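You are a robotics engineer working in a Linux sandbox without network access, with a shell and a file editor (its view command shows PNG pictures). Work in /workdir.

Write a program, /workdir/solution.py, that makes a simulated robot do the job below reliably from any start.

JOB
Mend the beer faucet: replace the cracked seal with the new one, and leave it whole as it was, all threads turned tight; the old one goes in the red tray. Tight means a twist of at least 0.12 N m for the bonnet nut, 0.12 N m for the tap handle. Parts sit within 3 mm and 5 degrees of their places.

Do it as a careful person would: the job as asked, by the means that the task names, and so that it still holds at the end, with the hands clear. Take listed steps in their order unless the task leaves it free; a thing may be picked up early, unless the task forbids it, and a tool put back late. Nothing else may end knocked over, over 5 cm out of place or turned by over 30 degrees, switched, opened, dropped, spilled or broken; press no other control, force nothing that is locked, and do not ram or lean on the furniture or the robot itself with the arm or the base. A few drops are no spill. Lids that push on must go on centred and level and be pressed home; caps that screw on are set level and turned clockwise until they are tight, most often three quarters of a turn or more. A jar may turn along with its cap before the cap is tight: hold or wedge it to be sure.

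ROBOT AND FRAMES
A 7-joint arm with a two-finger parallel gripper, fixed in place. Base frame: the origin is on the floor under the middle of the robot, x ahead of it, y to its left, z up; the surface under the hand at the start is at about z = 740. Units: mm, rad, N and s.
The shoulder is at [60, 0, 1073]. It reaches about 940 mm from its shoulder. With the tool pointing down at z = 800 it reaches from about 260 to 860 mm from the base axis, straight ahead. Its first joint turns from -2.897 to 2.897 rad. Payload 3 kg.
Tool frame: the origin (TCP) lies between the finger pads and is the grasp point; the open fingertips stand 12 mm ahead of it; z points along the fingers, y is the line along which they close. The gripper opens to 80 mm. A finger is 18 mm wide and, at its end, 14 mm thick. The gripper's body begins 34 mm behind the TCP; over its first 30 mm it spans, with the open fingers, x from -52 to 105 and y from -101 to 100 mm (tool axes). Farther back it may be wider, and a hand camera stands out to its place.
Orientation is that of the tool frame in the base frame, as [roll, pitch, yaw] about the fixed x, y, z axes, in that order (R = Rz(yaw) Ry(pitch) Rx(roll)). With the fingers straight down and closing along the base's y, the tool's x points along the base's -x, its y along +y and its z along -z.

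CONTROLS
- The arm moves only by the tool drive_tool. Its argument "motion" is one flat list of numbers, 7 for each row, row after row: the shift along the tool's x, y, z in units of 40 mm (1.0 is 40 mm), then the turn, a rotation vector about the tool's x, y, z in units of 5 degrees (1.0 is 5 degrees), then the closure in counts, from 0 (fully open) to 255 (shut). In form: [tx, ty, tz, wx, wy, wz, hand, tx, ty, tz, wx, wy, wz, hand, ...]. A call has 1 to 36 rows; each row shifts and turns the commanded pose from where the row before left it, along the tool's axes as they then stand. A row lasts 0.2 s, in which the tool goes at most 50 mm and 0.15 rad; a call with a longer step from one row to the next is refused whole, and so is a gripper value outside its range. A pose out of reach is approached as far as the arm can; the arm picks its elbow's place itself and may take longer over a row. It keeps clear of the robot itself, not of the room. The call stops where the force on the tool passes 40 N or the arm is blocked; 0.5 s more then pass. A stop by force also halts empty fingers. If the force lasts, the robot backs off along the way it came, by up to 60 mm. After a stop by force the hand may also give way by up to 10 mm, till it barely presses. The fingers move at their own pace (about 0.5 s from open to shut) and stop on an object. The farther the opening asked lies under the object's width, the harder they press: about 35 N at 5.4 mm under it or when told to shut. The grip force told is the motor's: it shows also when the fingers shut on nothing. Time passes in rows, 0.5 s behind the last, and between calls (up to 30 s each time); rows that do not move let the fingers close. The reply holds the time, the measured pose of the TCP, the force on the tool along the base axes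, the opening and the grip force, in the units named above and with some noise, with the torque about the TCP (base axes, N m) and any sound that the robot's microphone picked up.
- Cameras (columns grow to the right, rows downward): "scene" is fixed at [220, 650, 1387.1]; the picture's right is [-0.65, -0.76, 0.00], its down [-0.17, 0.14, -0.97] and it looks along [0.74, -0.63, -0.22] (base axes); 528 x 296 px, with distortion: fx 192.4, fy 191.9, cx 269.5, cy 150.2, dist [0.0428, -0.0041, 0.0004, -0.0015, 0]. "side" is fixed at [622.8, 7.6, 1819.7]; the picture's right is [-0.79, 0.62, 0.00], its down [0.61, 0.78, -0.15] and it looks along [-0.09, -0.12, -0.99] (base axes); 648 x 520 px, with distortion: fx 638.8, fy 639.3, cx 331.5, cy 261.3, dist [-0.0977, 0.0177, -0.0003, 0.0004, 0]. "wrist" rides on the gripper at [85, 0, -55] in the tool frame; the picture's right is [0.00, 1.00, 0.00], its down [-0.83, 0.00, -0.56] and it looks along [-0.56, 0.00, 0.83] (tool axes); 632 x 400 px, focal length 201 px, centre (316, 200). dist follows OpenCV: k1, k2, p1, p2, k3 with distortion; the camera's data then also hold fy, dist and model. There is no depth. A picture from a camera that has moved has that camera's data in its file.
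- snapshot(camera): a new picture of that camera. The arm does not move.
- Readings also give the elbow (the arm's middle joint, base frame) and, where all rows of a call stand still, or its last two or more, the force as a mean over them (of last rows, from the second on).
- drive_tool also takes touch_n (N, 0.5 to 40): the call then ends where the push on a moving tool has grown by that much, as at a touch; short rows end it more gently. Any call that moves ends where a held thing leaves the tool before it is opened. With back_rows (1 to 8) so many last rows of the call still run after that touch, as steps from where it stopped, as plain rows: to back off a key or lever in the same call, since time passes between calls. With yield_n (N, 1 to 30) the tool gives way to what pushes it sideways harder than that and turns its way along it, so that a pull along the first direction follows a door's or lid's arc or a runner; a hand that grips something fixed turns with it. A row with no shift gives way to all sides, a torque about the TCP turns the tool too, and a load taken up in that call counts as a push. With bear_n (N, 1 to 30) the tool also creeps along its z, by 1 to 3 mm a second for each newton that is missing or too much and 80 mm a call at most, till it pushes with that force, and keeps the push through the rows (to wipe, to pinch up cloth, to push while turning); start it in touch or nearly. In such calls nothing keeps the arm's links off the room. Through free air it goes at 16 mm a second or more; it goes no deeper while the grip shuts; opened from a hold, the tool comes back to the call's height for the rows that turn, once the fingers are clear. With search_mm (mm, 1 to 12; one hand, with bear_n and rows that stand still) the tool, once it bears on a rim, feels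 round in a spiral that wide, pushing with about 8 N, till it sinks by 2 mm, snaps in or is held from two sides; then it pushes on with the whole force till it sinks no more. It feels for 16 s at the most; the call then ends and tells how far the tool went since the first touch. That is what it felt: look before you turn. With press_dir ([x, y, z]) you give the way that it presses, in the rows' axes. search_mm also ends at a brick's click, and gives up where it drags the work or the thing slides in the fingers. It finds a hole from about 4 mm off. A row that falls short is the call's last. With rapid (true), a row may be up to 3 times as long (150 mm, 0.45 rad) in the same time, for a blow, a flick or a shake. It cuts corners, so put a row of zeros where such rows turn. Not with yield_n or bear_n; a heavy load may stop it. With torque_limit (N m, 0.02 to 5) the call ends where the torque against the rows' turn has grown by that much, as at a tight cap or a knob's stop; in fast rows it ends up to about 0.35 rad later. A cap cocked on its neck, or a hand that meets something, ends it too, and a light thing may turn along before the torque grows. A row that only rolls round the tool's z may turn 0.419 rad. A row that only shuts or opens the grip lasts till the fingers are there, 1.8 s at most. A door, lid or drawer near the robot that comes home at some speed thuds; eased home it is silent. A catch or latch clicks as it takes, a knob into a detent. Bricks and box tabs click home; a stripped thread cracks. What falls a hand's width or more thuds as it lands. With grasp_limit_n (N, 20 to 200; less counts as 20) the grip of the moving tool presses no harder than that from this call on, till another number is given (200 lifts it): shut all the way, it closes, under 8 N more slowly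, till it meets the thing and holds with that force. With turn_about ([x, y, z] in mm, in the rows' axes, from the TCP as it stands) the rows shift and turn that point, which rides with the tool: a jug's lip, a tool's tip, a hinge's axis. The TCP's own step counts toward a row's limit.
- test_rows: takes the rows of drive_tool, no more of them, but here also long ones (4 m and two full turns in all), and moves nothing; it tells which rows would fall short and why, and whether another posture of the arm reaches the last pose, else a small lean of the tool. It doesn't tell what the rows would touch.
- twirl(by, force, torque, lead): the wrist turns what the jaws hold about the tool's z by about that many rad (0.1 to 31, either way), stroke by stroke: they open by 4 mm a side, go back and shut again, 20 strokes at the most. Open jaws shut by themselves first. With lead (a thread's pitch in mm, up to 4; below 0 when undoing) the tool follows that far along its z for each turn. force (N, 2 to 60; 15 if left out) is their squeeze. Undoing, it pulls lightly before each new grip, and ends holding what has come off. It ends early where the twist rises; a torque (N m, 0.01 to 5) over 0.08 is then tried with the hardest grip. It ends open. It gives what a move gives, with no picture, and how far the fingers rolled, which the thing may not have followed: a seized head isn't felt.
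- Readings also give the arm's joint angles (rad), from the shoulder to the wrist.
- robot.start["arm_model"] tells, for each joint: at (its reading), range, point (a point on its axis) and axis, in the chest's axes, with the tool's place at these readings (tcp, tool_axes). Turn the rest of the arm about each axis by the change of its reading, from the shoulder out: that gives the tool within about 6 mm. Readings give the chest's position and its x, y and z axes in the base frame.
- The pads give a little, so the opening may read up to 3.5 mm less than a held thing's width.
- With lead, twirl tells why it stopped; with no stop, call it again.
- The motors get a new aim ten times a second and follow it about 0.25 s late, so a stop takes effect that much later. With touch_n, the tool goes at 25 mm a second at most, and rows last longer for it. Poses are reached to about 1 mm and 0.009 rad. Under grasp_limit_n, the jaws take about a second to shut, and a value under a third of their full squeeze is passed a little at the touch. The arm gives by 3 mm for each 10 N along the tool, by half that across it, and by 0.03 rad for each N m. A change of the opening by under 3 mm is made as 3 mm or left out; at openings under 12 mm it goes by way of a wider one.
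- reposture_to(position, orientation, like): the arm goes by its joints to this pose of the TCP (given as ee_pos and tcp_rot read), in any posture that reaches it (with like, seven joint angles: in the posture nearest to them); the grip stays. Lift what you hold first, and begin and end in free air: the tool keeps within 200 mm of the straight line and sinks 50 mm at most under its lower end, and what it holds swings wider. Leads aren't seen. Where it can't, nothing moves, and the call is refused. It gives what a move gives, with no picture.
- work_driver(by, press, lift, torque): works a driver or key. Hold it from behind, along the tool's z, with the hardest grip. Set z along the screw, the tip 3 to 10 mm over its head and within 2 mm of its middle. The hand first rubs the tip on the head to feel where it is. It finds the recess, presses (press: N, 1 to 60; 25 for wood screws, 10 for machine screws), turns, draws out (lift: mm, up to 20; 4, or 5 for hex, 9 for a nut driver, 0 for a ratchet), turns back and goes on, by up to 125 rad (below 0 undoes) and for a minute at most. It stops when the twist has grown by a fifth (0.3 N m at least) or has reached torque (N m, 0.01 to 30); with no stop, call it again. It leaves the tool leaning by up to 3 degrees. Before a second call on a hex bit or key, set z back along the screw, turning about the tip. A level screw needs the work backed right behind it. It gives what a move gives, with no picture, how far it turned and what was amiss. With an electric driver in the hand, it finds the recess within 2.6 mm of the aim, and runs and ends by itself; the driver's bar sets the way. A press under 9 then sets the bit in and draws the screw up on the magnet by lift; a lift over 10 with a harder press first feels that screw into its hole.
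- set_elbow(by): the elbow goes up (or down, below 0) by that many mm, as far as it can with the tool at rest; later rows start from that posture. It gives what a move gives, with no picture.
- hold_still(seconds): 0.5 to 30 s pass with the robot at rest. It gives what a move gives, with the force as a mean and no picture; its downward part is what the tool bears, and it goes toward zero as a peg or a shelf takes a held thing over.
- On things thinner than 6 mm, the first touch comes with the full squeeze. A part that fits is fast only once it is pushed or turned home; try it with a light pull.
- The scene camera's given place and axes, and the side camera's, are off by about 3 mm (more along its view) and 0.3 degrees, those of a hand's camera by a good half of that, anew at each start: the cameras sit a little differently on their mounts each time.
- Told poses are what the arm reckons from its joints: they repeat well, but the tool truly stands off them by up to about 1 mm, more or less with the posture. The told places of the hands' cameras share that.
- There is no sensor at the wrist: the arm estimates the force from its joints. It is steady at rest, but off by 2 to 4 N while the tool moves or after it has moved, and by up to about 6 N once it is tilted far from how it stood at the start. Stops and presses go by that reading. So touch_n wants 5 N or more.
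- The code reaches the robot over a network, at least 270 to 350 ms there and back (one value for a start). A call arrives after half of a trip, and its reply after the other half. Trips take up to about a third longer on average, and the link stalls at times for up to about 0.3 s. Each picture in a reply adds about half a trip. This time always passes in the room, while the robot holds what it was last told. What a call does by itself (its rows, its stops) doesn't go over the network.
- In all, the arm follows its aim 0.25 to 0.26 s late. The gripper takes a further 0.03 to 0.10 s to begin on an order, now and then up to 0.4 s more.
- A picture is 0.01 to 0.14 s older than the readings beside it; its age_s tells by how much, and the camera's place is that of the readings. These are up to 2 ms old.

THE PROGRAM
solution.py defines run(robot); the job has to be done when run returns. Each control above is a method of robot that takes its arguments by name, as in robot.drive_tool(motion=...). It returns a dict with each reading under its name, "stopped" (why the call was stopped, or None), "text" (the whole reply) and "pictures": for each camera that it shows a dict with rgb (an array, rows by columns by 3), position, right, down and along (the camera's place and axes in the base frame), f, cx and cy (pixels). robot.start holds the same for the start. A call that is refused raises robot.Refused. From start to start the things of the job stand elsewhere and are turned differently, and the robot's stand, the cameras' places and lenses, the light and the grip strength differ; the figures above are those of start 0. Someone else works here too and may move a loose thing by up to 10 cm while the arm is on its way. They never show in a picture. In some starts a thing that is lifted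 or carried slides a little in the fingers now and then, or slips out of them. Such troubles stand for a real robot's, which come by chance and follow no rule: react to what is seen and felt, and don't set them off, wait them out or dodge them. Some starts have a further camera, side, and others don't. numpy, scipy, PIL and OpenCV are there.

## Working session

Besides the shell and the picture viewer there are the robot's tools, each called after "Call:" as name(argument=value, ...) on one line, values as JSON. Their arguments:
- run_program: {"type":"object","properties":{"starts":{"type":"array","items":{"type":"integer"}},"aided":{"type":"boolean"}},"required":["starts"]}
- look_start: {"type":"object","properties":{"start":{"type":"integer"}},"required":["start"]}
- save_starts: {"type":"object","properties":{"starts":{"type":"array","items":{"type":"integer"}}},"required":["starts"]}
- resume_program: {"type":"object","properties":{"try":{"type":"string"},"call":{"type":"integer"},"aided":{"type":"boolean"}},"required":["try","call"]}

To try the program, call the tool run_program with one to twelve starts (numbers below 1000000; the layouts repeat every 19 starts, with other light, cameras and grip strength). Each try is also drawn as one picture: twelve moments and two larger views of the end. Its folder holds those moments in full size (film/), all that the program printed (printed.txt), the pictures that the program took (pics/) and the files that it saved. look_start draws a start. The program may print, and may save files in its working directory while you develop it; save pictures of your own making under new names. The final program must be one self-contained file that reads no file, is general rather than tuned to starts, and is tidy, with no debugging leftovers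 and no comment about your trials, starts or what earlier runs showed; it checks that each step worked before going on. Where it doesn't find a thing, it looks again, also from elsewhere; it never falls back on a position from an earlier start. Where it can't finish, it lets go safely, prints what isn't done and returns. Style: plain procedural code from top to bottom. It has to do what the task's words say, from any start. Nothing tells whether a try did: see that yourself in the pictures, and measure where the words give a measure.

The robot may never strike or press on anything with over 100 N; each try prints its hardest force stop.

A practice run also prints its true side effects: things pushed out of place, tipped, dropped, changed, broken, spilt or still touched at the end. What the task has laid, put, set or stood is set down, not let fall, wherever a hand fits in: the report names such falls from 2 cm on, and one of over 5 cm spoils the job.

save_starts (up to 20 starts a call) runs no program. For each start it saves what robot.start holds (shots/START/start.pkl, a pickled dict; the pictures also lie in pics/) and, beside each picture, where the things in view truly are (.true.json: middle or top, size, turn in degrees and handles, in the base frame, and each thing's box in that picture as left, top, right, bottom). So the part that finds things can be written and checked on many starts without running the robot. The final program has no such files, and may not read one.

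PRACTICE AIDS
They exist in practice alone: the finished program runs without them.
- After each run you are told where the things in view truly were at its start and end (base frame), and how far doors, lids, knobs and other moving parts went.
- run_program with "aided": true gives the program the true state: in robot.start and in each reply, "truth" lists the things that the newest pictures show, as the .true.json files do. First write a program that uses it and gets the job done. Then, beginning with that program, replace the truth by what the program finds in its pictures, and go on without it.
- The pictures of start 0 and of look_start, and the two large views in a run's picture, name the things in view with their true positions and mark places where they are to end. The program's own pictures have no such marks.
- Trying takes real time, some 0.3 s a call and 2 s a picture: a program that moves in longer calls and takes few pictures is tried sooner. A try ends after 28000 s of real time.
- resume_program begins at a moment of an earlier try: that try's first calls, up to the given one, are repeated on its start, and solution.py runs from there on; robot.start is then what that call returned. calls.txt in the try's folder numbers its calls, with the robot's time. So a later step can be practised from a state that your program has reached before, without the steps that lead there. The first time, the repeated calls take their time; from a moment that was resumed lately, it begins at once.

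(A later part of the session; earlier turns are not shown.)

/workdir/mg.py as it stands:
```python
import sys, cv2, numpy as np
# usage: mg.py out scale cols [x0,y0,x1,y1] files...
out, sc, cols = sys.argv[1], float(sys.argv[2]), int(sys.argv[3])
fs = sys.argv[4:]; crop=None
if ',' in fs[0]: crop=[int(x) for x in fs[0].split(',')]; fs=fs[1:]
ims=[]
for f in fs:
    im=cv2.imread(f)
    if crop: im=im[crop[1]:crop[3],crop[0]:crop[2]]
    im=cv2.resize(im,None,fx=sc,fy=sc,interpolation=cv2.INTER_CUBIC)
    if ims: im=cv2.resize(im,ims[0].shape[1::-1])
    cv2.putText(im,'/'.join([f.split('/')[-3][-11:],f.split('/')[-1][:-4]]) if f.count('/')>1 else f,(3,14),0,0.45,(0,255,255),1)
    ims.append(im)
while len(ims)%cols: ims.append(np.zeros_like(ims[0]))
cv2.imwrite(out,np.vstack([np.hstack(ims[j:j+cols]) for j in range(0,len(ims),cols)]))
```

```bash
cd /workdir; sed -n 420,1100p dev.py
```

```text
    return feet[score.argmax()] if len(feet) and score.max() > 1.2 else None


def centre_on_handle(bot, foot):
    """Views the handle from three sides, which gives both its axis and the camera's offset."""
    move(bot, at(foot, HIGH + 40), facing(bearing(foot)))
    foot, match = fit(look(bot, "above"), HANDLE, foot, 16)
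    if match < 0.6:
        return False
    equations, readings = [], []
    for turn in (2.9, 1.35, -0.2):
        move(bot, foot + (HANDLE.height + HOVER) * UP, facing(bearing(foot) + turn))
        found, match = fit(look(bot, "ring"), HANDLE, foot)
        if match < 0.6:
            return False
        equations.append(np.hstack([np.eye(2), bot.R[:2, :2]]))
        readings.append(found[:2])
    equations, readings = np.vstack(equations), np.hstack(readings)
    solution = np.linalg.lstsq(equations, readings, rcond=None)[0]
    say("ring", solution, np.abs(equations @ solution - readings).max())  #DEV
    if np.abs(equations @ solution - readings).max() > 1.0:
        return False
    bot.axis, bot.lens = at(solution, 0), bot.lens + at(solution[2:], 0)
    return True


def find_faucet(bot):
    leave_start(bot)
    first = bearing(bot.p)
    for angle in np.clip(first + np.array([0, -0.8, 0.5, -1.6, 0]), -2.0, 1.7):
        move(bot, polar(angle, 500, 1190), facing(angle, -0.2))
        bot.bench_colour = None
        view = look(bot, "first")
        bare = (ground_in(view)[0] == BARE) & (radius(CELLS) > 250) & (radius(CELLS) < 1000)
        bare = largest(ndimage.binary_opening(ndimage.binary_closing(bare), iterations=6))
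        if bare.sum() * CELL ** 2 < 200 ** 2:
            continue
        pixels = project(view, CELLS[bare])
        bot.bench_colour = np.median(read(view.hue, pixels, 0)), np.median(read(view.sat, pixels, 0))
        views = survey(bot, bearing(CELLS[convex(bare)].mean(0)))
        map_bench(bot, views)
        foot = spot_handle(bot, views)
        seals = [p for view in views for p in blobs(bot, view, NEW_SEAL)]
        if seals:
            bot.places[NEW_SEAL.name] = seals[len(seals) // 2]
        if foot is not None and centre_on_handle(bot, foot):
            # The brass stem hardly shows against the bench, but well against the leaflet behind it.
            heads = bearing(bot.axis) + np.linspace(-0.7, 3.1, 39)
            behind = unit(heads[:, None] + np.linspace(-0.8, 0.8, 17))[:, :, None] * np.arange(120, 200, 10)[:, None]
            bot.front = heads[(bot.ground[cell_of(bot.axis + behind)] == OTHER).mean((1, 2)).argmax()]
            log("front", bot.front - bearing(bot.axis))  #DEV
            return
        rise(bot, 1130)
    raise Trouble("the faucet was not found")


def sight_stem(bot):
    """Measures the bare stem's place anew, since the faucet stands loose and shifts a little."""
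    bot.opening = 80
    for turn in (0, 0.4, -0.3, 1.6, 0, 0.4):
        rise(bot, STEM_TOP + HOVER)
        move(bot, at(bot.axis, STEM_TOP + HOVER), facing(bot.front + turn))
        found, match = fit(look(bot, "stem"), STEM, at(bot.axis, STEM_TOP), 5)
        if match > 0.55:
            near, bot.axis = apart(found, bot.axis) < 3, at(found, 0)
            if near:
                return
        elif turn > 1:
            move(bot, at(bot.axis, HIGH), facing(bot.front))
            bot.axis = at(fit(look(bot, "stem wide"), STEM, at(bot.axis, STEM_TOP), 110)[0], 0)
    raise Trouble("the faucet's stem was not found")


# ---------------------------------------------------------------- room on the bench

def obstacles(bot):
    inner = ndimage.binary_erosion(bot.bench, iterations=4)
    return ndimage.binary_opening((bot.ground == OTHER) & inner)


def parking_scores(bot, part):
    """High where the part would stand on bare bench, with room for the hand, near the faucet."""
    usable = (room((bot.ground != BARE) | ~bot.bench) > 36) & (np.abs(radius(CELLS) - 540) < 200) & (bearing(CELLS) < 1.6)
    free = np.minimum(room(obstacles(bot)), room((bot.ground == TRAY) & bot.bench) + 40)
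    for place in bot.places.values():
        free = np.minimum(free, apart(CELLS, place) - 20)
    score = np.minimum(free, 125 if part is HANDLE else 110) - 0.05 * apart(CELLS, bot.axis)
    return np.where(usable, score, -np.inf)


def clear_heading(bot, foot, part):
    """The heading at which the gripper keeps farthest from what stands round the part."""
    near = obstacles(bot) & (apart(CELLS, foot) > 22 + 0.45 * part.height) & (apart(CELLS, foot) < 200)
    offsets = np.vstack([CELLS[near] - foot, [300, 300, 0]])
    under = ground_under(bot, foot)
    best = []
    for head in bearing(foot) + np.linspace(-0.7, 3.1, 39):
        x, y, _ = (offsets @ facing(head)).T
        gap = np.maximum(np.abs(x - 26.5) - 78.5, np.abs(y) - 101).min()
        pads = np.array([(x, y, 0) for x in (-9, 0, 9) for y in (-34, -22, 22, 34)]) @ facing(head).T
        level = np.isin(bot.ground[cell_of(foot + pads)], (BARE, under)).mean() if part is not HANDLE else 1
        best.append((min(gap, 25) + 60 * level - 2 * abs(head - bearing(foot)), head, gap, level))
    log("  heading", np.array(max(best)))  #DEV
    return max(best)[1]


def ground_under(bot, foot):
    labels = bot.ground[cell_of(foot + 17 * unit(np.linspace(0, 2 * np.pi, 24)))]
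    return 1 + np.bincount(labels, minlength=4)[1:].argmax()


# ---------------------------------------------------------------- loose parts

def look_down_on(bot, place, tag=""):
    rise(bot, HIGH - 45)
    move(bot, polar(bearing(place), np.clip(radius(place), 360, 750), HIGH), facing(bearing(place)))
    view = look(bot, tag)
    update_ground(bot, view)
    return view


def seek(bot, part, false_leads):
    """Finds a loose part: from over its last place, else from all round the faucet."""
    bot.opening = 80
    last = bot.places.get(part.name, bot.axis - 120 * unit(bot.front))
    around = [bot.axis + r * unit(bot.front + turn)
              for r, turn in ((170, np.pi), (170, 1.9), (170, -1.9), (310, 1.8), (310, -1.8))]
    for place in [last] + around:
        for _ in range(3):
            found = [p for p in blobs(bot, look_down_on(bot, place, "high"), part)
                     if all(apart(p, lead) > 15 for lead in false_leads)]
            if not found:
                break
            nearest = min(found, key=lambda p: apart(p, last))
            if apart(nearest, place) < 40:
                bot.places[part.name] = nearest
                return at(nearest, BENCH + {BARE: 0, MATTED: MAT, TRAY: 4}[ground_under(bot, nearest)])
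            place = nearest
    raise Trouble(f"the {part.name} was not found")


def hover_over(bot, part):
    """Brings the open hand close over the upright part. Gives its foot and the hand's lean."""
    false_leads = []
    for _ in range(5):
        foot = seek(bot, part, false_leads)
        lean = float(np.clip((radius(foot) - 760) / 200, 0, 0.35))
        R = facing(bearing(foot) if lean else clear_heading(bot, foot, part), lean)
        bot.opening = part.width + 22
        move(bot, at(foot - 200 * lean * unit(bearing(foot)), HIGH), R)
        for _ in range(3):
            move(bot, foot + part.height * UP - HOVER * R[:, 2], R)
            found, match = fit(look(bot, "hover"), part, foot, 14)
            if match < 0.65:
                break
            if apart(found, foot) < 4:
                return found, R, lean
            foot = found
        say("no match at hover", part.name)  #DEV
        false_leads.append(foot)
        move(bot, at(foot - 200 * lean * unit(bearing(foot)), HIGH - 45))
    raise Trouble(f"the {part.name} does not stand upright")


def pick(bot, part):
    """Takes a part from the bench."""
    foot, R, lean = hover_over(bot, part)
    goal = foot + part.height / 2 * UP - (part.grip - part.height / 2) * R[:, 2]
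    settle(bot, goal + (part.height - part.grip + TIP + 5) * UP, R)
    if part.pitch:
        blocked = lower(bot, goal[2], 10, 4)
    else:
        # A seal is so flat that the fingertips are first set on the ground beside it.
        lower(bot, goal[2] - 5, 6, 1)
        log("  touch", bot.p - goal)  #DEV
        blocked, goal[2] = bot.p[2] > goal[2] + 3, bot.p[2] + 1.5
    if blocked:
        raise Trouble(f"the fingers met something at the {part.name}")
    settle(bot, goal, R)
    grasp(bot, part)
    bot.in_hand, bot.lean = bot.R.T @ (foot - bot.p) * [1, 0, 1], lean
    look(bot, "gripped")  #DEV
    move(bot, bot.p + 25 * UP - 40 * lean * unit(bearing(foot)), step=10)


def set_down(bot, foot, R):
    """Lowers the held part until it stands at the foot given, and lets go of it there."""
    part = bot.held
    goal = foot - R @ bot.in_hand
    move(bot, at(goal, bot.p[2]), R)
    move(bot, goal + 18 * UP, R)
    touched = lower(bot, goal[2] - 6)
    log("  set", part.name, bot.p - goal, touched)  #DEV
    if not touched or bot.p[2] > goal[2] + 14:
        raise Trouble(f"the {part.name} found no footing")
    jaws(bot, part.width + 20)
    bot.places[part.name] = foot
    rise(bot, foot[2] + part.height + HOVER, 15)
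    look(bot, "set")  #DEV


def park(bot):
    """Stands the held part on a free stretch of the bench."""
    part = bot.held
    bot.places.pop(part.name, None)
    scores = parking_scores(bot, part)
    for _ in range(3):
        best = np.unravel_index(scores.argmax(), scores.shape)
        look_down_on(bot, CELLS[best], "spot")
        scores = parking_scores(bot, part)
        if scores[best] > scores.max() - 25:
            log("  spot", CELLS[best], scores[best])  #DEV
            return set_down(bot, CELLS[best], facing(clear_heading(bot, CELLS[best], part), bot.lean))
    raise Trouble(f"there is no room for the {part.name}")


def tray_middle(bot):
    """The middle of the red tray's floor as the ground map has it, or None."""
    tray = convex(largest(ndimage.binary_closing((bot.ground == TRAY) & bot.bench)))
    return at(CELLS[tray].mean(0), BENCH + 4) if 75 ** 2 < tray.sum() * CELL ** 2 < 150 ** 2 else None


def find_tray(bot):
    middle = tray_middle(bot)
    for turn in (np.pi, -2.0, 2.0, np.pi, -1.6, 1.6):
        place = bot.axis + 220 * unit(bot.front + turn) if middle is None else middle
        look_down_on(bot, place, "tray")
        middle = tray_middle(bot)
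        if middle is not None and apart(middle, place) < 25:
            return middle
    raise Trouble("the red tray was not found")


# ---------------------------------------------------------------- work on the faucet

def sight_handle(bot):
    """Measures the faucet's place anew by the handle, and tells whether the handle is on it."""
    bot.opening = 80
    rise(bot, HIGH)
    move(bot, at(bot.axis, HANDLE.seat + HANDLE.height + HOVER), facing(bot.front))
    found, match = fit(look(bot, "handle"), HANDLE, at(bot.axis, HANDLE.seat))
    if match > 0.6:
        # A handle that sits high seems shifted along the view, so only the sideways part counts.
        bot.axis = bot.axis + bot.R[:, 1] * [1, 1, 0] * ((found - bot.axis) * [1, 1, 0] @ bot.R[:, 1])
    return match > 0.35


def feel_top(bot, part, force=6):
    """The height of the part's top on the faucet, by the fingertips; None if it is not there."""
    if not (part is HANDLE and sight_handle(bot)):
        sight_stem(bot)
        if part is HANDLE:
            return None
    top = part.seat + part.height + TIP
    bot.opening = 13
    settle(bot, at(bot.axis, max(top + 19, STEM_TOP + TIP + 4)), facing(bot.front))
    lower(bot, top + 4, 8, 3)
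    if not lower(bot, top - 3.5, force, 0.8):
        return None
    height = bot.p[2] - TIP
    move(bot, at(bot.axis, bot.p[2] + 6))
    say("top", part.name, height - part.seat - part.height)  #DEV
    return height


def unscrew(bot, part, top):
    """Turns the part left, stroke by stroke, until it follows a lift. Gives how high it came."""
    for _ in range(18):
        jaws(bot, part.width + 16)
        drive(bot, roll_rows(bot, ROLL_RIGHT))
        settle(bot, at(bot.axis, top - part.height + part.grip), facing(heading(bot.R)))
        grasp(bot, part)
        start = bot.roll
        drive(bot, roll_rows(bot, ROLL_LEFT))
        top += part.pitch * (start - bot.roll) / (2 * np.pi)
        before = bot.p[2]
        drive(bot, [row(bot, (0, 0, -2))] * 2)
        log("  stroke", top, "rise", bot.p[2] - before)  #DEV
        if bot.p[2] - before > 2.0:
            return top
        drive(bot, [row(bot, (0, 0, 4))])
    raise Trouble(f"the {part.name} does not come off")


def screw(bot, part, travel):
    """Turns the part right, stroke by stroke, until the torque stops two strokes in a row."""
    stopped_before = False
    while travel > -3 * part.pitch:
        jaws(bot, part.width + 14)
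        drive(bot, roll_rows(bot, ROLL_LEFT))
        move(bot, at(bot.axis, part.seat + part.grip + max(travel, 0)), facing(heading(bot.R)))
        grasp(bot, part)
        drive(bot, [row(bot, (0, 0, 1))])
        start = bot.roll
        stopped = drive(bot, roll_rows(bot, ROLL_RIGHT), torque_limit=0.3 if travel > -0.5 else 0.24)
        travel -= part.pitch * max(bot.roll - start, 0.3) / (2 * np.pi)
        log("  stroke", travel, stopped)  #DEV
        if stopped and stopped_before and bot.roll - start < 0.8:
            say("tight", part.name, travel)  #DEV
            return
        stopped_before = stopped
    raise Trouble(f"the {part.name} does not turn tight")


def take_off(bot, part, top):
    """Frees the part whose top was felt at that height, and lifts it off the stem."""
    bot.tops.setdefault(part.seat, top)
    if part.pitch:
        bot.travel.setdefault(part.name, unscrew(bot, part, top) - bot.tops[part.seat])
    else:
        jaws(bot, part.width + 18)
        settle(bot, at(bot.axis, max(top - part.height, part.seat) + part.grip), facing(bot.front))
        grasp(bot, part)
    bot.in_hand, bot.lean = part.grip * UP, 0.0
    rise(bot, STEM_TOP + part.grip + 24, 7)


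def slide_on(bot, part):
    """Lowers the held part over the stem as far as it goes without turning."""
    R = facing(bearing(bot.axis) if bot.lean else bot.front, bot.lean)
    over = at(bot.axis, STEM_TOP) - R @ bot.in_hand
    home = over[2] - STEM_TOP + part.seat + bot.travel.get(part.name, 0)
    move(bot, at(bot.p - 80 * bot.lean * unit(bearing(bot.p)), over[2] + 26))
    move(bot, over + 26 * UP, R)
    look(bot, "over stem")  #DEV
    for _ in range(2):
        settle(bot, over + 9 * UP, R)
        for searches in range(3):
            touched = lower(bot, home - 7, 7)
            say("slide", part.name, bot.p[2] - home, touched)  #DEV
            if touched and bot.p[2] < home + 5:
                return
            if not touched or searches == 2:
                break
            drive(bot, [row(bot)] * 10, bear_n=8, search_mm=5)
        rise(bot, over[2] + 9, 7)
    raise Trouble(f"the {part.name} does not go onto the stem")


# ---------------------------------------------------------------- the job

def remove(bot, part):
    top = feel_top(bot, part)
    if top is not None:
        take_off(bot, part, top)
        park(bot)
    elif part.seat not in bot.tops:
        raise Trouble(f"the {part.name} was not felt on the faucet")


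def discard(bot, part):
    top = feel_top(bot, part)
    if top is not None:
        take_off(bot, part, top)
    else:
        pick(bot, part)
    middle = find_tray(bot)
    set_down(bot, middle, facing(clear_heading(bot, middle, part), bot.lean))
    rise(bot, BENCH + 150)
    if not any(apart(p, middle) < 25 for p in blobs(bot, look(bot, "in tray"), part)):
        raise Trouble(f"the {part.name} was not seen in the tray")


def put_on(bot, part):
    top = feel_top(bot, part)
    if top is None:
        pick(bot, part)
        slide_on(bot, part)
        del bot.places[part.name]
    if part.pitch:
        screw(bot, part, bot.travel[part.name] if top is None else top - bot.tops[part.seat])
    jaws(bot, part.width + 18)
    top = feel_top(bot, part)
    if top is not None and top > bot.tops[part.seat] + 1.5 and not part.pitch:
        feel_top(bot, part, force=20)
        top = feel_top(bot, part)
    if top is None:
        raise Trouble(f"the {part.name} is not on the faucet")
    if top > bot.tops[part.seat] + 1.5:
        take_off(bot, part, top)
        raise Trouble(f"the {part.name} did not go all the way home")


def clear_hand(bot):
    """Empties the hand and takes it up: a loose part is stood on the bench, a fast one let go."""
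    if bot.in_hand is not None:
        rise(bot, STEM_TOP + bot.held.grip + 24, 10)
        park(bot)
    elif bot.p[2] < HIGH:
        jaws(bot, min(bot.width + 16, 80))
    rise(bot, HIGH)


def run(robot):
    bot = Record(robot=robot, opening=80, held=None, in_hand=None, lens=np.zeros(3), bench_colour=None,
                 places={}, tops={}, travel={})
    bot.n = 0  #DEV
    note(bot, robot.start)
    steps = [("find the faucet", find_faucet, ()),
             ("take off the tap handle", remove, (HANDLE,)),
             ("take off the bonnet nut", remove, (NUT,)),
             ("lay the cracked seal in the red tray", discard, (OLD_SEAL,)),
             ("fit the new seal", put_on, (NEW_SEAL,)),
             ("screw the bonnet nut tight", put_on, (NUT,)),
             ("screw the tap handle tight", put_on, (HANDLE,))]
    failures = 0
    while steps and failures < 5:
        words, step, arguments = steps[0]
        try:
            if failures:
                clear_hand(bot)
            step(bot, *arguments)
            steps, failures = steps[1:], 0
        except (Trouble, robot.Refused) as trouble:
            print(f"Trying to {words}: {trouble}.")
            log("## TROUBLE", trouble)  #DEV
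            failures += 1
    try:
        clear_hand(bot)
        rise(bot, HIGH + 60)
    except (Trouble, robot.Refused) as trouble:
        print(f"Clearing the hand: {trouble}.")
    look(bot, "done")  #DEV
    print("Not done: " + "; ".join(words for words, _, _ in steps) if steps else "The faucet is mended.")
```

```bash
cd /workdir; cat summ.py; echo ------; cat show.py; echo ------; cat data.py; ls runs | tail -30; ls runs/025_start238; python3 summ.py 'runs/025_*'
```

```text
import sys, re, glob, json, numpy as np
for d in sorted(sum([glob.glob(a) for a in sys.argv[1:]],[]),key=lambda d:(d.split('_')[0],int(d.split('start')[1]))):
    T=open(d+'/trace.txt').read().split('\n'); o=[]; m={}
    for l in T:
        w=l.split()
        if l.startswith('## top'): o.append('t'+w[-1])
        elif l.startswith('## slide'): o.append(f'S{w[-3][0]}{float(w[-2]):.1f}'+('' if w[-1]=='True' else '!'))
        elif l.startswith('## tight'): o.append(f'T{float(w[-1]):.1f}')
        elif l.startswith('## ring'): o.append('r'+w[-1])
        elif l.startswith('##'): o.append('['+l[3:50]+']')
        elif l.startswith('route') and w[1]!='0': o.append('MAST'+w[1])
        elif l.startswith('  fit'): m.setdefault(w[1],[]).append(float(w[-1]))
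    ev=[]; last={}; hand={}
    for e in map(json.loads,open(d+'/log.jsonl')):
        for t in e['truth'] or []:
            if 'centre' not in t: continue
            c=np.array(t['centre']); n=t['name']
            if e['held']==n:
                h=np.array(e['R']).T@(c-e['p'])
                if n in hand and (np.linalg.norm(h-hand[n][0])>2.3 or abs(t['tilt']-hand[n][1])>3): ev.append(f"SLID {n} {np.round(h-hand[n][0],1)} tilt {t['tilt']}")
                elif n not in hand and (t['tilt']>3 or abs(h[0])>2.5): ev.append(f"ASKEW {n} {np.round(h,1)} tilt {t['tilt']}")
                hand[n]=(h,t['tilt']); last.pop(n,None)
            else:
                hand.pop(n,None)
                if n in last and np.linalg.norm(c-last[n])>8: ev.append(f"MOVED {n} {np.linalg.norm(c-last[n]):.0f} @{e['n']}{e['tag']} tilt {t.get('tilt')}")
                last[n]=c
    print(d.split('start')[1],' '.join(o),'| stem',min(m.get('stem',[9])),*ev)
------
import sys, data, subprocess
# show.py out scale cols crop run:n run:n ...
fs=[]
for a in sys.argv[5:]:
    r,n=a.split(':'); L=data.load('runs/'+r)
    fs+=[e['file'] for e in L if str(e['n']) in n.split(',') or e['tag'] in n.split(',')]
subprocess.run(['python3','mg.py',*sys.argv[1:5],*fs])
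------
import json, glob, numpy as np, cv2, pickle
def load(run):
    fs=sorted(glob.glob(f'{run}/pics/*_wrist.png'))[1:]
    L=[json.loads(l) for l in open(f'{run}/log.jsonl')]
    for e,f in zip(L,fs):
        e['file']=f; e['p']=np.array(e['p']); e['R']=np.array(e['R']); e['t']={t['name']:t for t in e.get('truth') or []}
    return L
def pic(e):
    j=json.load(open(e['file'][:-4]+'.json'))
    d={k:(np.array(v) if isinstance(v,list) else v) for k,v in j.items()}
    d['rgb']=cv2.imread(e['file'])[...,::-1].copy(); return d
RUNS=[r for r in sorted(glob.glob('runs/016_start2*'))]
022_start1920
022_start1933
022_start1941
022_start1952
022_start1964
022_start1971
022_start3
023_start112
023_start1903
023_start1906
023_start1907
023_start1920
023_start1933
023_start1941
023_start1964
023_start3
024_start211
024_start3
025_start228
025_start229
025_start231
025_start232
025_start233
025_start234
025_start235
025_start236
025_start237
025_start238
025_start239
025_start240
calls.txt
film
film.png
log.jsonl
pics
printed.txt
solution.py
trace.txt
228 r0.08 t1.3 [TROUBLE the bonnet nut was not felt on the fauc] t0.7 t0.3 Ss-1.2 t0.3 Sn0.3 T-0.2 t0.4 Sh0.1 T0.6 t0.9 | stem 0.75
229 r0.09 t1.3 t0.7 t1.1 Ss-0.0 t1.1 Sn3.5 T0.1 t1.2 [STOP 651.4 stopped in row 1: the force on the t] [TROUBLE the arm was stopped: stopped in row 1: ] [TROUBLE there is no room for the tap handle] [TROUBLE there is no room for the tap handle] [TROUBLE there is no room for the tap handle] [TROUBLE there is no room for the tap handle] | stem 0.59 SLID bonnet nut [ 0.1 -0.4  4.4] tilt 0 SLID tap handle [ 0.5  3.2 18.7] tilt 4 SLID tap handle [ 0.  -2.4  1.3] tilt 3 SLID tap handle [0.9 0.3 2.3] tilt 3
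231 r0.15 t1.1 t0.4 t0.0 [TROUBLE the fingers met something at the new se] [TROUBLE the fingers met something at the new se] [TROUBLE the fingers met something at the new se] [TROUBLE the fingers met something at the new se] [TROUBLE the fingers met something at the new se] | stem 0.56
232 r0.1 t0.9 t0.3 t0.3 Ss-0.0 t0.3 Sn1.1 T0.1 t0.3 Sh0.7 T0.2 t1.0 | stem 0.97
233 r0.33 t0.7 t0.0 t0.1 Ss40.6 [STOP 412.3 stopped in row 10: it sank and bears] Ss-0.6 t0.2 Sn-0.6 T0.2 t0.0 Sh0.2 T0.5 t0.8 | stem 0.66
234 r0.23 [TROUBLE the tap handle was not felt on the fauc] [TROUBLE the tap handle was not felt on the fauc] [TROUBLE the tap handle was not felt on the fauc] [TROUBLE the tap handle was not felt on the fauc] t-0.5 t-0.7 [TROUBLE the cracked seal was not found] t-0.8 Ss-0.2 t-0.7 Sn1.2 T0.2 t-0.9 Sh-0.0 T0.1 t-0.1 | stem 0.66
235 r0.17 t1.3 t0.8 t0.7 Ss0.1 t0.5 Sn-0.3 T0.1 t0.8 Sh0.1 T0.2 t1.2 | stem 0.84
236 r0.06 t0.5 t0.1 t-0.1 [no match at hover new seal] [TROUBLE the fingers met something at the new se] [TROUBLE the fingers met something at the new se] Ss0.0 t0.0 Sn-0.8 T0.6 t0.2 Sh0.2 T0.4 t0.4 | stem 1.0 MOVED new seal 61 @21hover tilt 0
237 r0.24 t0.8 t0.6 t0.4 [TROUBLE the cracked seal was not seen in the tr] [no match at hover cracked seal] [TROUBLE the cracked seal was not found] [no match at hover cracked seal] [TROUBLE the cracked seal was not found] [no match at hover cracked seal] [TROUBLE the cracked seal was not found] [no match at hover cracked seal] [TROUBLE the cracked seal was not found] | stem 0.5
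238 r0.29 t1.2 [STOP 125.2 stopped in row 20: the held thing le] [TROUBLE the tap handle slipped out of the finge] t0.6 t0.3 [no match at hover new seal] Ss-1.5 [TROUBLE the new seal is not on the faucet] t0.6 t0.5 Sn3.4 T0.1 t0.4 [no match at hover tap handle] [TROUBLE the tap handle was not found] [no match at hover tap handle] [TROUBLE the tap handle was not found] [no match at hover tap handle] [TROUBLE the tap handle was not found] [no match at hover tap handle] [TROUBLE the tap handle was not found] [no match at hover tap handle] [TROUBLE the tap handle was not found] | stem 0.72 MOVED tap handle 260 @10handle tilt 87 MOVED new seal 78 @22hover tilt 0 SLID bonnet nut [0.6 0.  3. ] tilt 0
239 r0.22 t0.0 t-0.6 t-0.3 Ss-1.4 t-0.4 Sn1.4 T-0.2 t-0.5 Sh-0.1 T0.8 t0.3 | stem 0.91 SLID bonnet nut [-0.2 -0.9  2.4] tilt 0
240 r0.27 t1.0 t0.3 t0.4 Ss0.1 t0.4 Sn23.8 [STOP 500.2 stopped in row 10: it sank and bears] Sn-0.5 T0.0 t0.6 Sh8.9 [STOP 690.8 stopped in row 10: it sank and bears] Sh0.1 T0.8 t0.9 | stem 0.59
```

```bash
cd /workdir; cat runs/025_start238/printed.txt; sed -n 1,5p runs/025_start238/calls.txt; grep -n "left the tool" runs/025_start238/trace.txt | head; cat vis.py | head -60; cat tune.py | head -80
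```

```text
STOP 125.2 stopped in row 20: the held thing left the tool; the commanded pose is now the measured one
Trying to take off the tap handle: the tap handle slipped out of the fingers.
no match at hover new seal
Trying to fit the new seal: the new seal is not on the faucet.
no match at hover tap handle
Trying to screw the tap handle tight: the tap handle was not found.
no match at hover tap handle
Trying to screw the tap handle tight: the tap handle was not found.
no match at hover tap handle
Trying to screw the tap handle tight: the tap handle was not found.
no match at hover tap handle
Trying to screw the tap handle tight: the tap handle was not found.
no match at hover tap handle
Trying to screw the tap handle tight: the tap handle was not found.
Not done: screw the tap handle tight
1 0.2 s test_rows
2 3.1 s drive_tool
3 4.2 s drive_tool
4 4.5 s snapshot
5 7.6 s drive_tool
98:    t125.2 p[49.1, 560.1, 990.4] r[3.138, -0.002, -1.384] F[1.3, 1.0, -1.1] Tz0.17 w0.0 q7 -0.136 stopped in row 20: the held thing left the tool; the commanded pose is now the measured one heard=thud
99:## STOP 125.2 stopped in row 20: the held thing left the tool; the commanded pose is now the measured one
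import numpy as np, cv2
from scipy.ndimage import map_coordinates, gaussian_filter1d
UP=np.array([0,0,1.0])
def at(p,z): return np.array([p[0],p[1],z],float)
def project(view, points):
    d = (points - view["position"]) @ np.array([view["right"], view["down"], view["along"]]).T
    depth = np.where(d[..., 2:] > 1.0, d[..., 2:], 1e-6)
    return view["f"] * d[..., :2] / depth + [view["cx"] - 0.5, view["cy"] - 0.5]
def read(layer, uv, order=1):
    return map_coordinates(layer, [uv[..., 1], uv[..., 0]], order=order, output=float)
def grid(c, reach, step):
    t = np.arange(-reach, reach + step/2, step)
    return c + np.stack(np.meshgrid(t, t, [0.0]), -1).reshape(-1, 3)
def outline(view, part, foot):
    turn = np.linspace(0, 2*np.pi, 60, endpoint=False)
    ring = np.stack([np.cos(turn), np.sin(turn), 0*turn], 1)
    points, normals = [], []
    for sign, profile in part["shapes"]:
        cloud = np.vstack([h*UP + r*ring for h, r in profile])
        uv = project(view, foot + cloud)
        hull = cv2.convexHull(uv.astype(np.float32), returnPoints=False).ravel()
        hull = np.append(hull, hull[0])
        edge = np.diff(uv[hull], axis=0)
        way = np.append(0, np.cumsum(np.linalg.norm(edge, axis=1)))
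        s = np.arange(0.1, way[-1], 2.0)
        k = np.searchsorted(way, s) - 1
        points.append(np.stack([np.interp(s, way, c) for c in cloud[hull].T], 1))
        normals.append(sign * edge[k, ::-1] * [1, -1] / np.diff(way)[k, None])
    points, normals = np.vstack(points), np.vstack(normals)
    keep = points[:, 2] > part.get("above", -99)
    return points[keep], normals[keep]
def contrast(layer, uv, normals, gap):
    return read(layer, uv - gap*normals) - read(layer, uv + gap*normals)
def fit(view, part, foot, reach=8.0, full=False):
    layer = view["rgb"].astype(np.float32) @ np.array(part["tint"], np.float32)
    points, normals = outline(view, part, foot)
    feet = grid(foot, reach, 0.8)
    d = contrast(layer, project(view, feet[:, None] + points), normals, 2.0)
    found = feet[(d/np.sqrt(np.abs(d)+4)).mean(1).argmax()].copy()
    for span in (3.0, 2.5, 2.0, 2.0):
        points, normals = outline(view, part, found)
        uv = project(view, found + points)
        t = np.arange(-span, span + 0.01, 0.1)
        d = contrast(layer, uv + t[:, None, None]*normals, normals, 0.8)
        peak = d.max(0)
        w = np.maximum(d - 0.6*peak, 0) + 1e-9
        miss = t @ w / w.sum(0)
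        good = (peak > 5) & (np.abs(t[d.argmax(0)]) < span - 0.15)
        J = np.stack([((project(view, found + points + e) - uv)*normals).sum(1) for e in np.eye(3)], 1)
        x = np.zeros(3)
        for _ in range(8):
            w = good * np.minimum(peak/25, 1) / (1 + ((miss - J@x)/0.5)**2)
            x = np.linalg.solve((J.T*w)@J + np.diag([0.01, 0.01, 0.1]), (J.T*w)@miss + [0,0,0.1*(foot[2]-found[2])])
        found = found + x
    res = miss - J@x
    q = np.mean(good & (np.abs(res) < 0.8))
    key = found + part["key"]*UP - view["position"]
    out = at(view["position"] + key*(foot[2] + part["key"] - view["position"][2])/key[2], foot[2])
    if full: return found, points, normals, res, good
    return out, found[2]-foot[2], q
import data, numpy as np, pickle
from vis import *
np.set_printoptions(precision=2,suppress=True,linewidth=200)
D=[]
for r in data.RUNS:
    L=data.load(r); d={}
    d['ring']=[(data.pic(e),e['R'],at(e['t']['tap handle']['centre'],882)) for e in L if e['tag']=='ring']
    d['stem']=[(data.pic(e),e['R'],at(e['t']['bonnet nut']['centre'],898)) for e in L if e['tag']=='stem ring'][1:]
    for n in ('new seal','bonnet nut'):
        e=[e for e in L if e['tag']=='hover' and e['names']==[n]][-1]; t=e['t'][n]
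        d[n]=(data.pic(e),e['R'],at(t['centre'],t['foot_top_z'][0]))
    D.append(d)
def ring(vs,part):
    A=[];b=[];q=[];dz=[]
    for p,R,c in vs:
        f,s,fr=fit(p,part,c); q.append(fr); dz.append(s); A.append(np.hstack([np.eye(2),R[:2,:2]])); b.append(f[:2])
    A=np.vstack(A);b=np.hstack(b); x=np.linalg.lstsq(A,b,rcond=None)[0]
    return np.array([*x[2:],np.abs(A@x-b).max(),np.mean(q),np.mean(dz),*(x[:2]-c[:2])])
for tint in ((.5,.5,-1),(.4,.4,-1),(.3,.3,-1)):
  for r in (4,3.8):
    S=np.array([ring(d['stem'],dict(STEM,tint=tint,shapes=[(1,[(-25,r),(-0.7,r),(0,r-.7)])])) for d in D]); print(tint,r,S.mean(0),S[:,3].min(),S[:,5:].std(0))
S=np.array([ring(d['stem'],dict(STEM,tint=(.4,.4,-1))) for d in D])
for prof in ([(14,8.5),(66,13),(78,12),(82,9)],[(14,8.5),(66,13),(79,12),(82,10)],[(14,8.7),(66,13.2),(80,12),(82,10)],[(14,8.7),(68,13.2),(80,12),(82,10.5)],[(14,9),(68,13.2),(80,12),(83,9.5)],[(13.5,8.7),(67,13.2),(79,12),(83,9.5)]):
    H=np.array([ring(d['ring'],dict(HANDLE,shapes=[(1,prof)])) for d in D]); print(prof,H.mean(0),(H-S)[:,:2].mean(0),(H-S)[:,:2].std(0))
for n,parts in (('new seal',[SEAL,dict(SEAL,shapes=[(1,[(0,9),(8,9)])]),dict(SEAL,shapes=[(1,[(0.5,9.1),(7.5,9.1)]),(-1,[(8,4.8)])])]),('bonnet nut',[NUT,dict(NUT,shapes=[(1,[(21,13.5)]),(-1,[(21,4.8)])]),dict(NUT,shapes=[(1,[(20.5,13.5)]),(-1,[(21,4.6)])])])):
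    for part in parts:
        o=[]
        for d,s in zip(D,S):
            p,R,c=d[n]; f,dz,q=fit(p,part,c); o.append([*((R.T@(f-c))[:2]-s[:2]),dz,q])
        print(n,part['shapes'],np.mean(o,0),np.std(o,0),np.min(o,0)[3])
s=pickle.load(open('shots/0/start.pkl','rb')); print([j['range'] for j in s['arm_model']['joints']] if 'joints' in s['arm_model'] else s['arm_model'])
```

```bash
cd /workdir; sed -n 60,135p runs/025_start238/trace.txt | cut -c1-260; echo; grep -n "STOP 651" -B32 -A12 runs/025_start229/trace.txt | cut -c1-260
```

```text
    t68.1 p[173.5, 682.7, 950.1] r[3.14, -0.002, 1.448] F[2.6, 0.0, 0.3] Tz0.1 w42.4 q7 -2.981 
    t70.7 p[173.7, 682.5, 950.1] r[3.14, 0.002, -1.838] F[1.0, 0.9, 0.6] Tz0.09 w42.4 q7 0.093 
    t71.8 p[173.6, 682.5, 950.7] r[3.14, 0.002, -1.829] F[0.8, 0.6, 0.3] Tz0.1 w42.4 q7 0.084 
    t73.1 p[173.4, 682.6, 950.7] r[3.14, 0.002, -1.827] F[-0.2, 0.8, 0.3] Tz0.1 w25.0 q7 0.084 
    t75.7 p[173.5, 683.0, 951.5] r[3.138, -0.003, 1.457] F[0.2, 3.6, -0.3] Tz0.14 w25.0 q7 -2.995 
    t77.0 p[173.6, 683.0, 951.5] r[3.138, -0.003, 1.457] F[0.4, 5.5, -5.9] Tz0.14 w25.0 q7 -2.993 
  stroke 967.6 rise 0.0
    t78.1 p[173.6, 683.0, 951.5] r[3.138, -0.003, 1.457] F[0.2, 3.6, -0.2] Tz0.15 w25.0 q7 -2.993 
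    t79.3 p[173.7, 681.9, 950.3] r[3.138, -0.003, 1.457] F[0.1, 0.3, -0.1] Tz0.13 w42.0 q7 -2.995 
    t82.0 p[173.5, 682.0, 951.5] r[-3.141, 0.002, -1.849] F[0.4, 1.3, -0.7] Tz0.13 w42.0 q7 0.101 
    t83.1 p[173.1, 682.8, 950.8] r[3.142, 0.0, -1.838] F[-0.1, 1.4, -1.1] Tz0.13 w42.0 q7 0.093 
    t84.1 p[174.2, 683.2, 951.0] r[3.142, 0.0, -1.838] F[-0.7, 1.4, -1.1] Tz0.11 w42.0 q7 0.091 
    t85.3 p[173.3, 681.9, 952.1] r[3.142, 0.0, -1.838] F[0.0, 0.7, -0.7] Tz0.19 w42.0 q7 0.093 
    t86.4 p[173.2, 682.7, 952.0] r[3.142, 0.0, -1.838] F[-0.1, 0.3, -0.9] Tz0.13 w42.0 q7 0.093 
    t87.4 p[174.0, 682.4, 951.2] r[3.142, 0.0, -1.838] F[-0.4, 0.6, -0.3] Tz0.13 w42.0 q7 0.093 
    t88.7 p[173.4, 682.6, 951.3] r[3.142, 0.0, -1.838] F[-0.9, 1.0, -0.3] Tz0.14 w25.4 q7 0.093 
    t91.3 p[173.5, 682.9, 951.8] r[3.14, 0.0, 1.457] F[-0.5, -0.3, 3.0] Tz0.08 w25.4 q7 -2.99 
    t92.6 p[173.5, 683.0, 952.2] r[3.141, 0.0, 1.454] F[-0.6, 1.4, -6.3] Tz0.09 w25.4 q7 -2.986 
  stroke 968.39 rise 0.4
    t94.0 p[173.5, 682.9, 952.2] r[3.141, -0.002, 1.454] F[-0.9, 1.6, 0.7] Tz0.08 w25.4 q7 -2.985 
    t95.3 p[173.6, 682.8, 951.1] r[3.136, 0.005, 1.454] F[-0.2, -0.4, 0.2] Tz0.13 w42.4 q7 -2.983 
    t98.0 p[174.3, 682.5, 951.3] r[-3.142, -0.002, -1.838] F[-0.3, -0.3, -0.6] Tz-0.1 w42.4 q7 0.098 
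    t99.1 p[173.1, 682.1, 952.8] r[3.141, 0.0, -1.833] F[0.2, 0.1, -0.4] Tz0.03 w42.4 q7 0.094 
    t100.2 p[173.8, 683.4, 952.3] r[3.141, -0.002, -1.833] F[0.1, 0.6, -0.5] Tz0.05 w42.4 q7 0.094 
    t101.2 p[173.3, 682.3, 952.6] r[3.141, 0.0, -1.833] F[0.2, 1.2, -0.7] Tz0.06 w42.4 q7 0.094 
    t102.5 p[173.4, 682.4, 952.3] r[3.141, 0.0, -1.833] F[-0.5, 0.9, -0.4] Tz0.04 w25.6 q7 0.094 
    t105.1 p[173.5, 683.0, 952.8] r[3.14, -0.005, 1.466] F[-0.4, 3.3, 0.2] Tz0.14 w25.4 q7 -3.0 
    t106.4 p[173.4, 683.0, 952.8] r[3.14, -0.003, 1.464] F[0.5, 5.0, -6.6] Tz0.14 w25.4 q7 -2.998 
  stroke 969.18 rise 0.0
    t107.4 p[173.4, 683.0, 952.8] r[3.14, -0.003, 1.47] F[0.4, 2.9, 0.5] Tz0.1 w25.4 q7 -3.004 
    t108.7 p[173.6, 682.0, 951.9] r[3.14, -0.003, 1.46] F[-0.6, 0.1, -0.1] Tz0.03 w41.6 q7 -2.997 
    t111.4 p[173.6, 682.6, 952.2] r[-3.14, 0.002, -1.841] F[0.4, 0.1, -1.0] Tz0.06 w41.6 q7 0.099 
    t112.4 p[173.4, 682.7, 953.2] r[-3.14, 0.0, -1.835] F[-0.8, -0.3, -0.7] Tz0.04 w41.6 q7 0.093 
    t114.4 p[173.4, 682.7, 953.2] r[-3.14, 0.0, -1.835] F[-0.9, -0.2, -0.7] Tz0.03 w25.2 q7 0.094 
    t117.2 p[173.5, 682.5, 953.5] r[3.14, 0.0, 1.459] F[1.1, 0.3, 0.4] Tz0.07 w25.2 q7 -3.0 
    t118.5 p[173.1, 682.6, 957.0] r[3.14, 0.0, 1.461] F[1.2, 0.2, -0.3] Tz0.09 w25.2 q7 -3.004 
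  stroke 969.97 rise 3.5
    t120.4 p[173.8, 682.4, 988.6] r[3.14, 0.0, 1.461] F[0.6, 0.5, -0.1] Tz0.17 w25.2 q7 -3.014 
    t125.2 p[49.1, 560.1, 990.4] r[3.138, -0.002, -1.384] F[1.3, 1.0, -1.1] Tz0.17 w0.0 q7 -0.136 stopped in row 20: the held thing left the tool; the commanded pose is now the measured one heard=thud
## STOP 125.2 stopped in row 20: the held thing left the tool; the commanded pose is now the measured one
## TROUBLE the tap handle slipped out of the fingers
    t127.5 p[173.4, 682.5, 996.0] r[-3.14, 0.0, -2.339] F[-0.1, 0.3, 0.8] Tz0.09 w79.8 q7 0.644 
  LOOK 10 handle new seal [-9.0, 809.0, 750.0] 0; bonnet nut [173.0, 682.0, 857.0] 0; tap handle [124.0, 493.0, 752.0] 87;
  fit tap handle [167.89 691.68 882.  ] off [-5.68  9.16] dz 0.58 match 0.12
    t129.3 p[173.0, 682.8, 930.5] r[-3.138, 0.003, -2.335] F[-0.1, -0.3, 0.3] Tz0.11 w79.8 q7 0.654 
  LOOK 11 stem new seal [-9.0, 809.0, 750.0] 0; bonnet nut [173.0, 682.0, 857.0] 0; tap handle [124.0, 493.0, 752.0] 87;
  fit stem [173.8  682.73 898.  ] off [0.24 0.2 ] dz 0.89 match 0.79
    t130.9 p[174.0, 682.8, 929.8] r[3.14, -0.005, -2.336] F[0.6, 0.3, -0.5] Tz0.1 w79.8 q7 0.648 
  LOOK 12 stem new seal [-9.0, 809.0, 750.0] 0; bonnet nut [173.0, 682.0, 857.0] 0; tap handle [124.0, 493.0, 752.0] 87;
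  fit stem [174.14 682.53 898.  ] off [ 0.34 -0.2 ] dz -0.02 match 0.97
    t133.2 p[173.8, 682.3, 914.1] r[3.138, 0.005, -2.335] F[-0.2, 0.1, 1.5] Tz0.17 w13.0 q7 0.653 
    t134.3 p[173.9, 682.3, 914.1] r[3.138, 0.005, -2.335] F[-0.2, 0.1, 1.6] Tz0.17 w13.0 q7 0.653 
    t137.4 p[174.5, 682.7, 883.7] r[3.14, 0.005, -2.335] F[-0.2, 0.0, 0.0] Tz0.19 w13.0 q7 0.656 
    t140.4 p[174.6, 682.6, 880.6] r[3.14, 0.004, -2.335] F[-0.3, 0.4, 0.8] Tz0.15 w13.0 q7 0.658 stopped in row 10: the force on the tool changed by as much as was asked; the commanded pose now lies on the row's line, as far along as the tool got
    t141.5 p[174.6, 682.9, 886.8] r[3.138, 0.005, -2.335] F[-0.6, 0.3, -1.1] Tz0.12 w13.0 q7 0.656 
## top bonnet nut 0.6
    t142.8 p[174.3, 682.6, 886.4] r[3.138, 0.005, -2.335] F[-0.2, 0.0, -0.5] Tz0.11 w43.0 q7 0.658 
    t143.9 p[174.1, 682.4, 885.8] r[-3.142, 0.005, -1.965] F[0.4, 0.4, -0.6] Tz0.19 w43.0 q7 0.319 
    t145.1 p[174.6, 682.0, 868.2] r[3.14, 0.005, -1.972] F[1.0, 0.1, 0.5] Tz0.09 w43.0 q7 0.328 
    t146.2 p[173.5, 682.3, 867.2] r[3.14, 0.003, -1.972] F[0.5, 0.1, 0.1] Tz0.09 w43.0 q7 0.33 
    t147.2 p[174.5, 682.8, 867.5] r[3.14, 0.003, -1.972] F[0.3, 0.1, 0.2] Tz0.04 w43.0 q7 0.328 
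    t148.3 p[173.4, 682.3, 868.8] r[3.14, 0.005, -1.972] F[0.3, 0.5, 0.7] Tz-0.03 w43.0 q7 0.33 
    t149.4 p[174.5, 682.8, 867.6] r[3.14, 0.003, -1.972] F[0.0, 0.5, 1.2] Tz-0.03 w43.0 q7 0.328 
    t150.7 p[173.5, 683.1, 867.9] r[3.135, 0.001, -1.97] F[-1.6, 1.7, 0.6] Tz0.07 w27.1 q7 0.325 
    t153.4 p[173.5, 681.9, 868.2] r[3.142, 0.002, 1.555] F[-2.1, -6.4, 2.9] Tz-0.06 w26.7 q7 -2.897 
    t154.7 p[173.5, 681.9, 868.2] r[3.142, 0.002, 1.555] F[-2.1, -1.4, -5.3] Tz-0.04 w26.7 q7 -2.899 
  stroke 869.37 rise 0.0
    t155.7 p[173.5, 681.9, 868.2] r[3.142, 0.002, 1.555] F[-2.3, -4.8, 2.2] Tz-0.05 w26.7 q7 -2.899 
    t157.4 p[173.5, 681.9, 868.2] r[3.142, 0.002, 1.557] F[0.3, 0.6, -0.4] Tz-0.04 w42.6 q7 -2.901 
    t159.9 p[174.3, 682.8, 866.9] r[3.133, 0.002, -1.656] F[-0.7, 0.6, 0.9] Tz0.07 w42.6 q7 0.051 
    t160.9 p[174.2, 683.1, 868.6] r[-3.138, -0.004, -1.648] F[-1.4, 0.5, 0.3] Tz0.02 w42.6 q7 0.052 
    t162.1 p[174.4, 682.0, 868.3] r[-3.138, -0.004, -1.648] F[-1.3, 0.6, 0.0] Tz0.04 w42.6 q7 0.051 
    t163.2 p[174.2, 683.1, 868.6] r[-3.138, -0.004, -1.648] F[-0.5, 0.4, -0.2] Tz-0.01 w42.6 q7 0.052 
    t164.2 p[173.6, 681.5, 868.3] r[-3.138, -0.004, -1.648] F[-0.6, 0.6, -0.2] Tz-0.01 w42.6 q7 0.052 
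    t165.3 p[174.3, 682.9, 868.5] r[-3.138, -0.004, -1.648] F[-0.2, -0.3, -0.5] Tz0.0 w42.6 q7 0.052 
    t166.6 p[173.6, 683.1, 868.4] r[-3.138, -0.004, -1.648] F[-1.8, 0.3, -0.6] Tz-0.03 w26.7 q7 0.051 

465-  fit tap handle [208.78 575.03 882.  ] off [ 0.83 -2.35] dz -0.43 match 0.18
466-    t619.6 p[208.0, 577.9, 929.6] r[3.141, 0.003, -2.33] F[-0.3, -0.8, 1.9] Tz0.26 w79.8 q7 0.037 
467-  LOOK 32 stem new seal [208.0, 577.0, 859.0] 0; bonnet nut [207.0, 577.0, 858.0] 0; tap handle [205.0, 330.0, 781.0] 0; cracked seal [343.0, 395.0, 748.0] 0;
468-  fit stem [208.04 577.21 898.  ] off [ 0.09 -0.17] dz -1.12 match 0.59
469-    t621.1 p[207.3, 577.8, 944.5] r[3.142, 0.004, -2.328] F[-0.1, 0.2, 1.3] Tz0.09 w79.8 q7 0.049 
470-    t623.5 p[203.7, 331.7, 989.8] r[3.14, 0.002, -1.985] F[-1.0, -1.1, 1.8] Tz0.1 w79.8 q7 -0.466 
471-  LOOK 33 high new seal [208.0, 577.0, 859.0] 0; bonnet nut [207.0, 577.0, 858.0] 0; tap handle [205.0, 330.0, 781.0] 0; cracked seal [343.0, 395.0, 748.0] 0;
472-  blob tap handle [206.68 339.22 789.2 ] 343.78 0.85
473-  heading [85.    1.16 61.47  1.  ]
474-    t625.6 p[207.7, 339.6, 990.7] r[3.142, 0.0, -1.976] F[-1.0, -1.4, 1.5] Tz0.06 w47.9 q7 -0.463 
475-    t627.2 p[205.7, 338.2, 854.3] r[-3.136, -0.007, -1.976] F[-0.9, -0.6, 1.7] Tz0.22 w47.9 q7 -0.284 
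476-  LOOK 34 hover new seal [208.0, 577.0, 859.0] 0; bonnet nut [207.0, 577.0, 858.0] 0; tap handle [205.0, 330.0, 781.0] 0; cracked seal [343.0, 395.0, 748.0] 0;
477-  fit tap handle [205.   330.75 740.  ] off [-1.68 -8.47] dz -0.78 match 0.99
478-    t628.8 p[206.0, 331.8, 854.4] r[3.142, 0.005, -1.977] F[-0.7, -0.4, 0.8] Tz0.17 w47.9 q7 -0.332 
479-  LOOK 35 hover new seal [208.0, 577.0, 859.0] 0; bonnet nut [207.0, 577.0, 858.0] 0; tap handle [205.0, 330.0, 781.0] 0; cracked seal [343.0, 395.0, 748.0] 0;
480-  fit tap handle [204.91 330.82 740.  ] off [-0.1   0.07] dz -0.7 match 1.0
481-    t630.6 p[204.3, 330.3, 838.2] r[3.135, 0.0, -1.977] F[-0.5, -1.3, 2.0] Tz0.44 w47.9 q7 -0.197 
482-    t631.7 p[205.5, 330.5, 838.9] r[3.135, 0.0, -1.977] F[-0.6, -1.5, 1.5] Tz0.28 w47.9 q7 -0.199 
483-    t632.7 p[205.3, 330.6, 838.8] r[3.135, 0.0, -1.977] F[-0.5, -1.3, 1.5] Tz0.29 w47.9 q7 -0.199 
484-    t633.7 p[203.8, 330.6, 838.9] r[3.135, 0.0, -1.977] F[0.0, -1.3, 1.4] Tz0.3 w47.9 q7 -0.199 
485-    t634.7 p[205.1, 330.5, 838.8] r[3.135, 0.0, -1.977] F[0.1, -1.3, 1.6] Tz0.32 w47.9 q7 -0.199 
486-    t637.4 p[205.1, 330.9, 806.2] r[3.135, 0.0, -1.977] F[-1.3, 0.3, 0.9] Tz0.4 w47.9 q7 -0.538 
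487-    t638.4 p[205.0, 330.9, 806.4] r[-3.14, 0.002, -1.986] F[-1.3, 0.3, 0.9] Tz0.34 w47.9 q7 -0.518 
488-    t640.1 p[205.0, 330.9, 806.4] r[-3.14, 0.002, -1.986] F[-1.2, 0.2, 1.0] Tz0.35 w25.0 q7 -0.518 
489-  LOOK 36 gripped new seal [208.0, 577.0, 859.0] 0; bonnet nut [207.0, 577.0, 858.0] 0; tap handle [205.0, 330.0, 781.0] 0; cracked seal [343.0, 395.0, 748.0] 0;
490-    t642.5 p[205.4, 330.4, 831.2] r[-3.14, 0.004, -1.986] F[-1.6, -0.8, 0.6] Tz0.03 w23.9 q7 -0.241 
491-    t645.1 p[206.0, 330.8, 990.4] r[-3.142, 0.0, -1.988] F[0.3, -1.1, 0.7] Tz0.02 w23.9 q7 0.452 
492-    t647.5 p[206.9, 578.3, 990.1] r[-3.136, -0.002, -2.318] F[-0.9, -1.0, 0.6] Tz0.02 w23.9 q7 0.227 
493-  LOOK 37 over stem new seal [208.0, 577.0, 859.0] 0; bonnet nut [207.0, 577.0, 858.0] 0; tap handle [204.0, 579.0, 946.0] 4; cracked seal [343.0, 395.0, 748.0] 0;
494-    t649.3 p[207.7, 579.0, 983.5] r[3.135, 0.009, -2.325] F[-1.4, -1.1, 22.2] Tz0.24 w23.7 q7 0.218 
495-    t650.3 p[208.9, 579.4, 983.4] r[3.126, 0.016, -2.325] F[-2.4, 0.3, 36.5] Tz0.23 w23.7 q7 0.209 
496-    t651.4 p[208.1, 581.4, 983.4] r[3.128, 0.02, -2.323] F[-0.8, 0.2, 2.1] Tz0.29 w23.9 q7 0.208 stopped in row 1: the force on the tool passed its limit at 50 N (the readings are from after the stop); the commanded pose is now the measured one
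497:## STOP 651.4 stopped in row 1: the force on the tool passed its limit at 50 N (the readings are from after the stop); the commanded pose is now the measured one
498-## TROUBLE the arm was stopped: stopped in row 1: the force on the tool passed its limit at 50 N (the readings are from after the stop); the commanded pose is now the measured one
499-    t652.5 p[208.1, 581.1, 987.0] r[3.124, 0.019, -2.323] F[-0.3, -1.1, -0.1] Tz0.12 w23.9 q7 0.211 
500-    t654.5 p[72.6, 459.3, 990.4] r[3.14, 0.002, -1.593] F[0.0, -1.0, 0.9] Tz0.16 w23.3 q7 0.22 
501-  LOOK 38 spot new seal [208.0, 577.0, 859.0] 0; bonnet nut [207.0, 577.0, 858.0] 0; tap handle [72.0, 458.0, 945.0] 3; cracked seal [343.0, 395.0, 748.0] 0;
502-    t656.3 p[116.1, 416.3, 990.7] r[-3.141, -0.003, -1.71] F[-0.9, -0.6, -0.6] Tz0.18 w22.5 q7 0.346 
503-  LOOK 39 spot new seal [208.0, 577.0, 859.0] 0; bonnet nut [207.0, 577.0, 858.0] 0; tap handle [115.0, 414.0, 943.0] 3; cracked seal [343.0, 395.0, 748.0] 0;
504-    t658.3 p[163.4, 364.4, 989.2] r[-3.141, 0.0, -1.847] F[-1.2, -0.8, 1.2] Tz0.23 w22.5 q7 0.428 
505-  LOOK 40 spot new seal [208.0, 577.0, 859.0] 0; bonnet nut [207.0, 577.0, 858.0] 0; tap handle [162.0, 362.0, 941.0] 3; cracked seal [343.0, 395.0, 748.0] 0;
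506-## TROUBLE there is no room for the tap handle
507-    t660.4 p[224.4, 319.5, 990.4] r[-3.136, 0.0, -2.044] F[-0.3, -1.1, 0.8] Tz0.08 w22.5 q7 0.482 
508-  LOOK 41 spot new seal [208.0, 577.0, 859.0] 0; bonnet nut [207.0, 577.0, 858.0] 0; tap handle [223.0, 318.0, 942.0] 3; cracked seal [343.0, 395.0, 748.0] 0;
509-    t662.7 p[115.9, 417.2, 990.7] r[-3.142, 0.002, -1.71] F[-1.0, 0.4, 0.2] Tz0.12 w22.5 q7 0.346 
```

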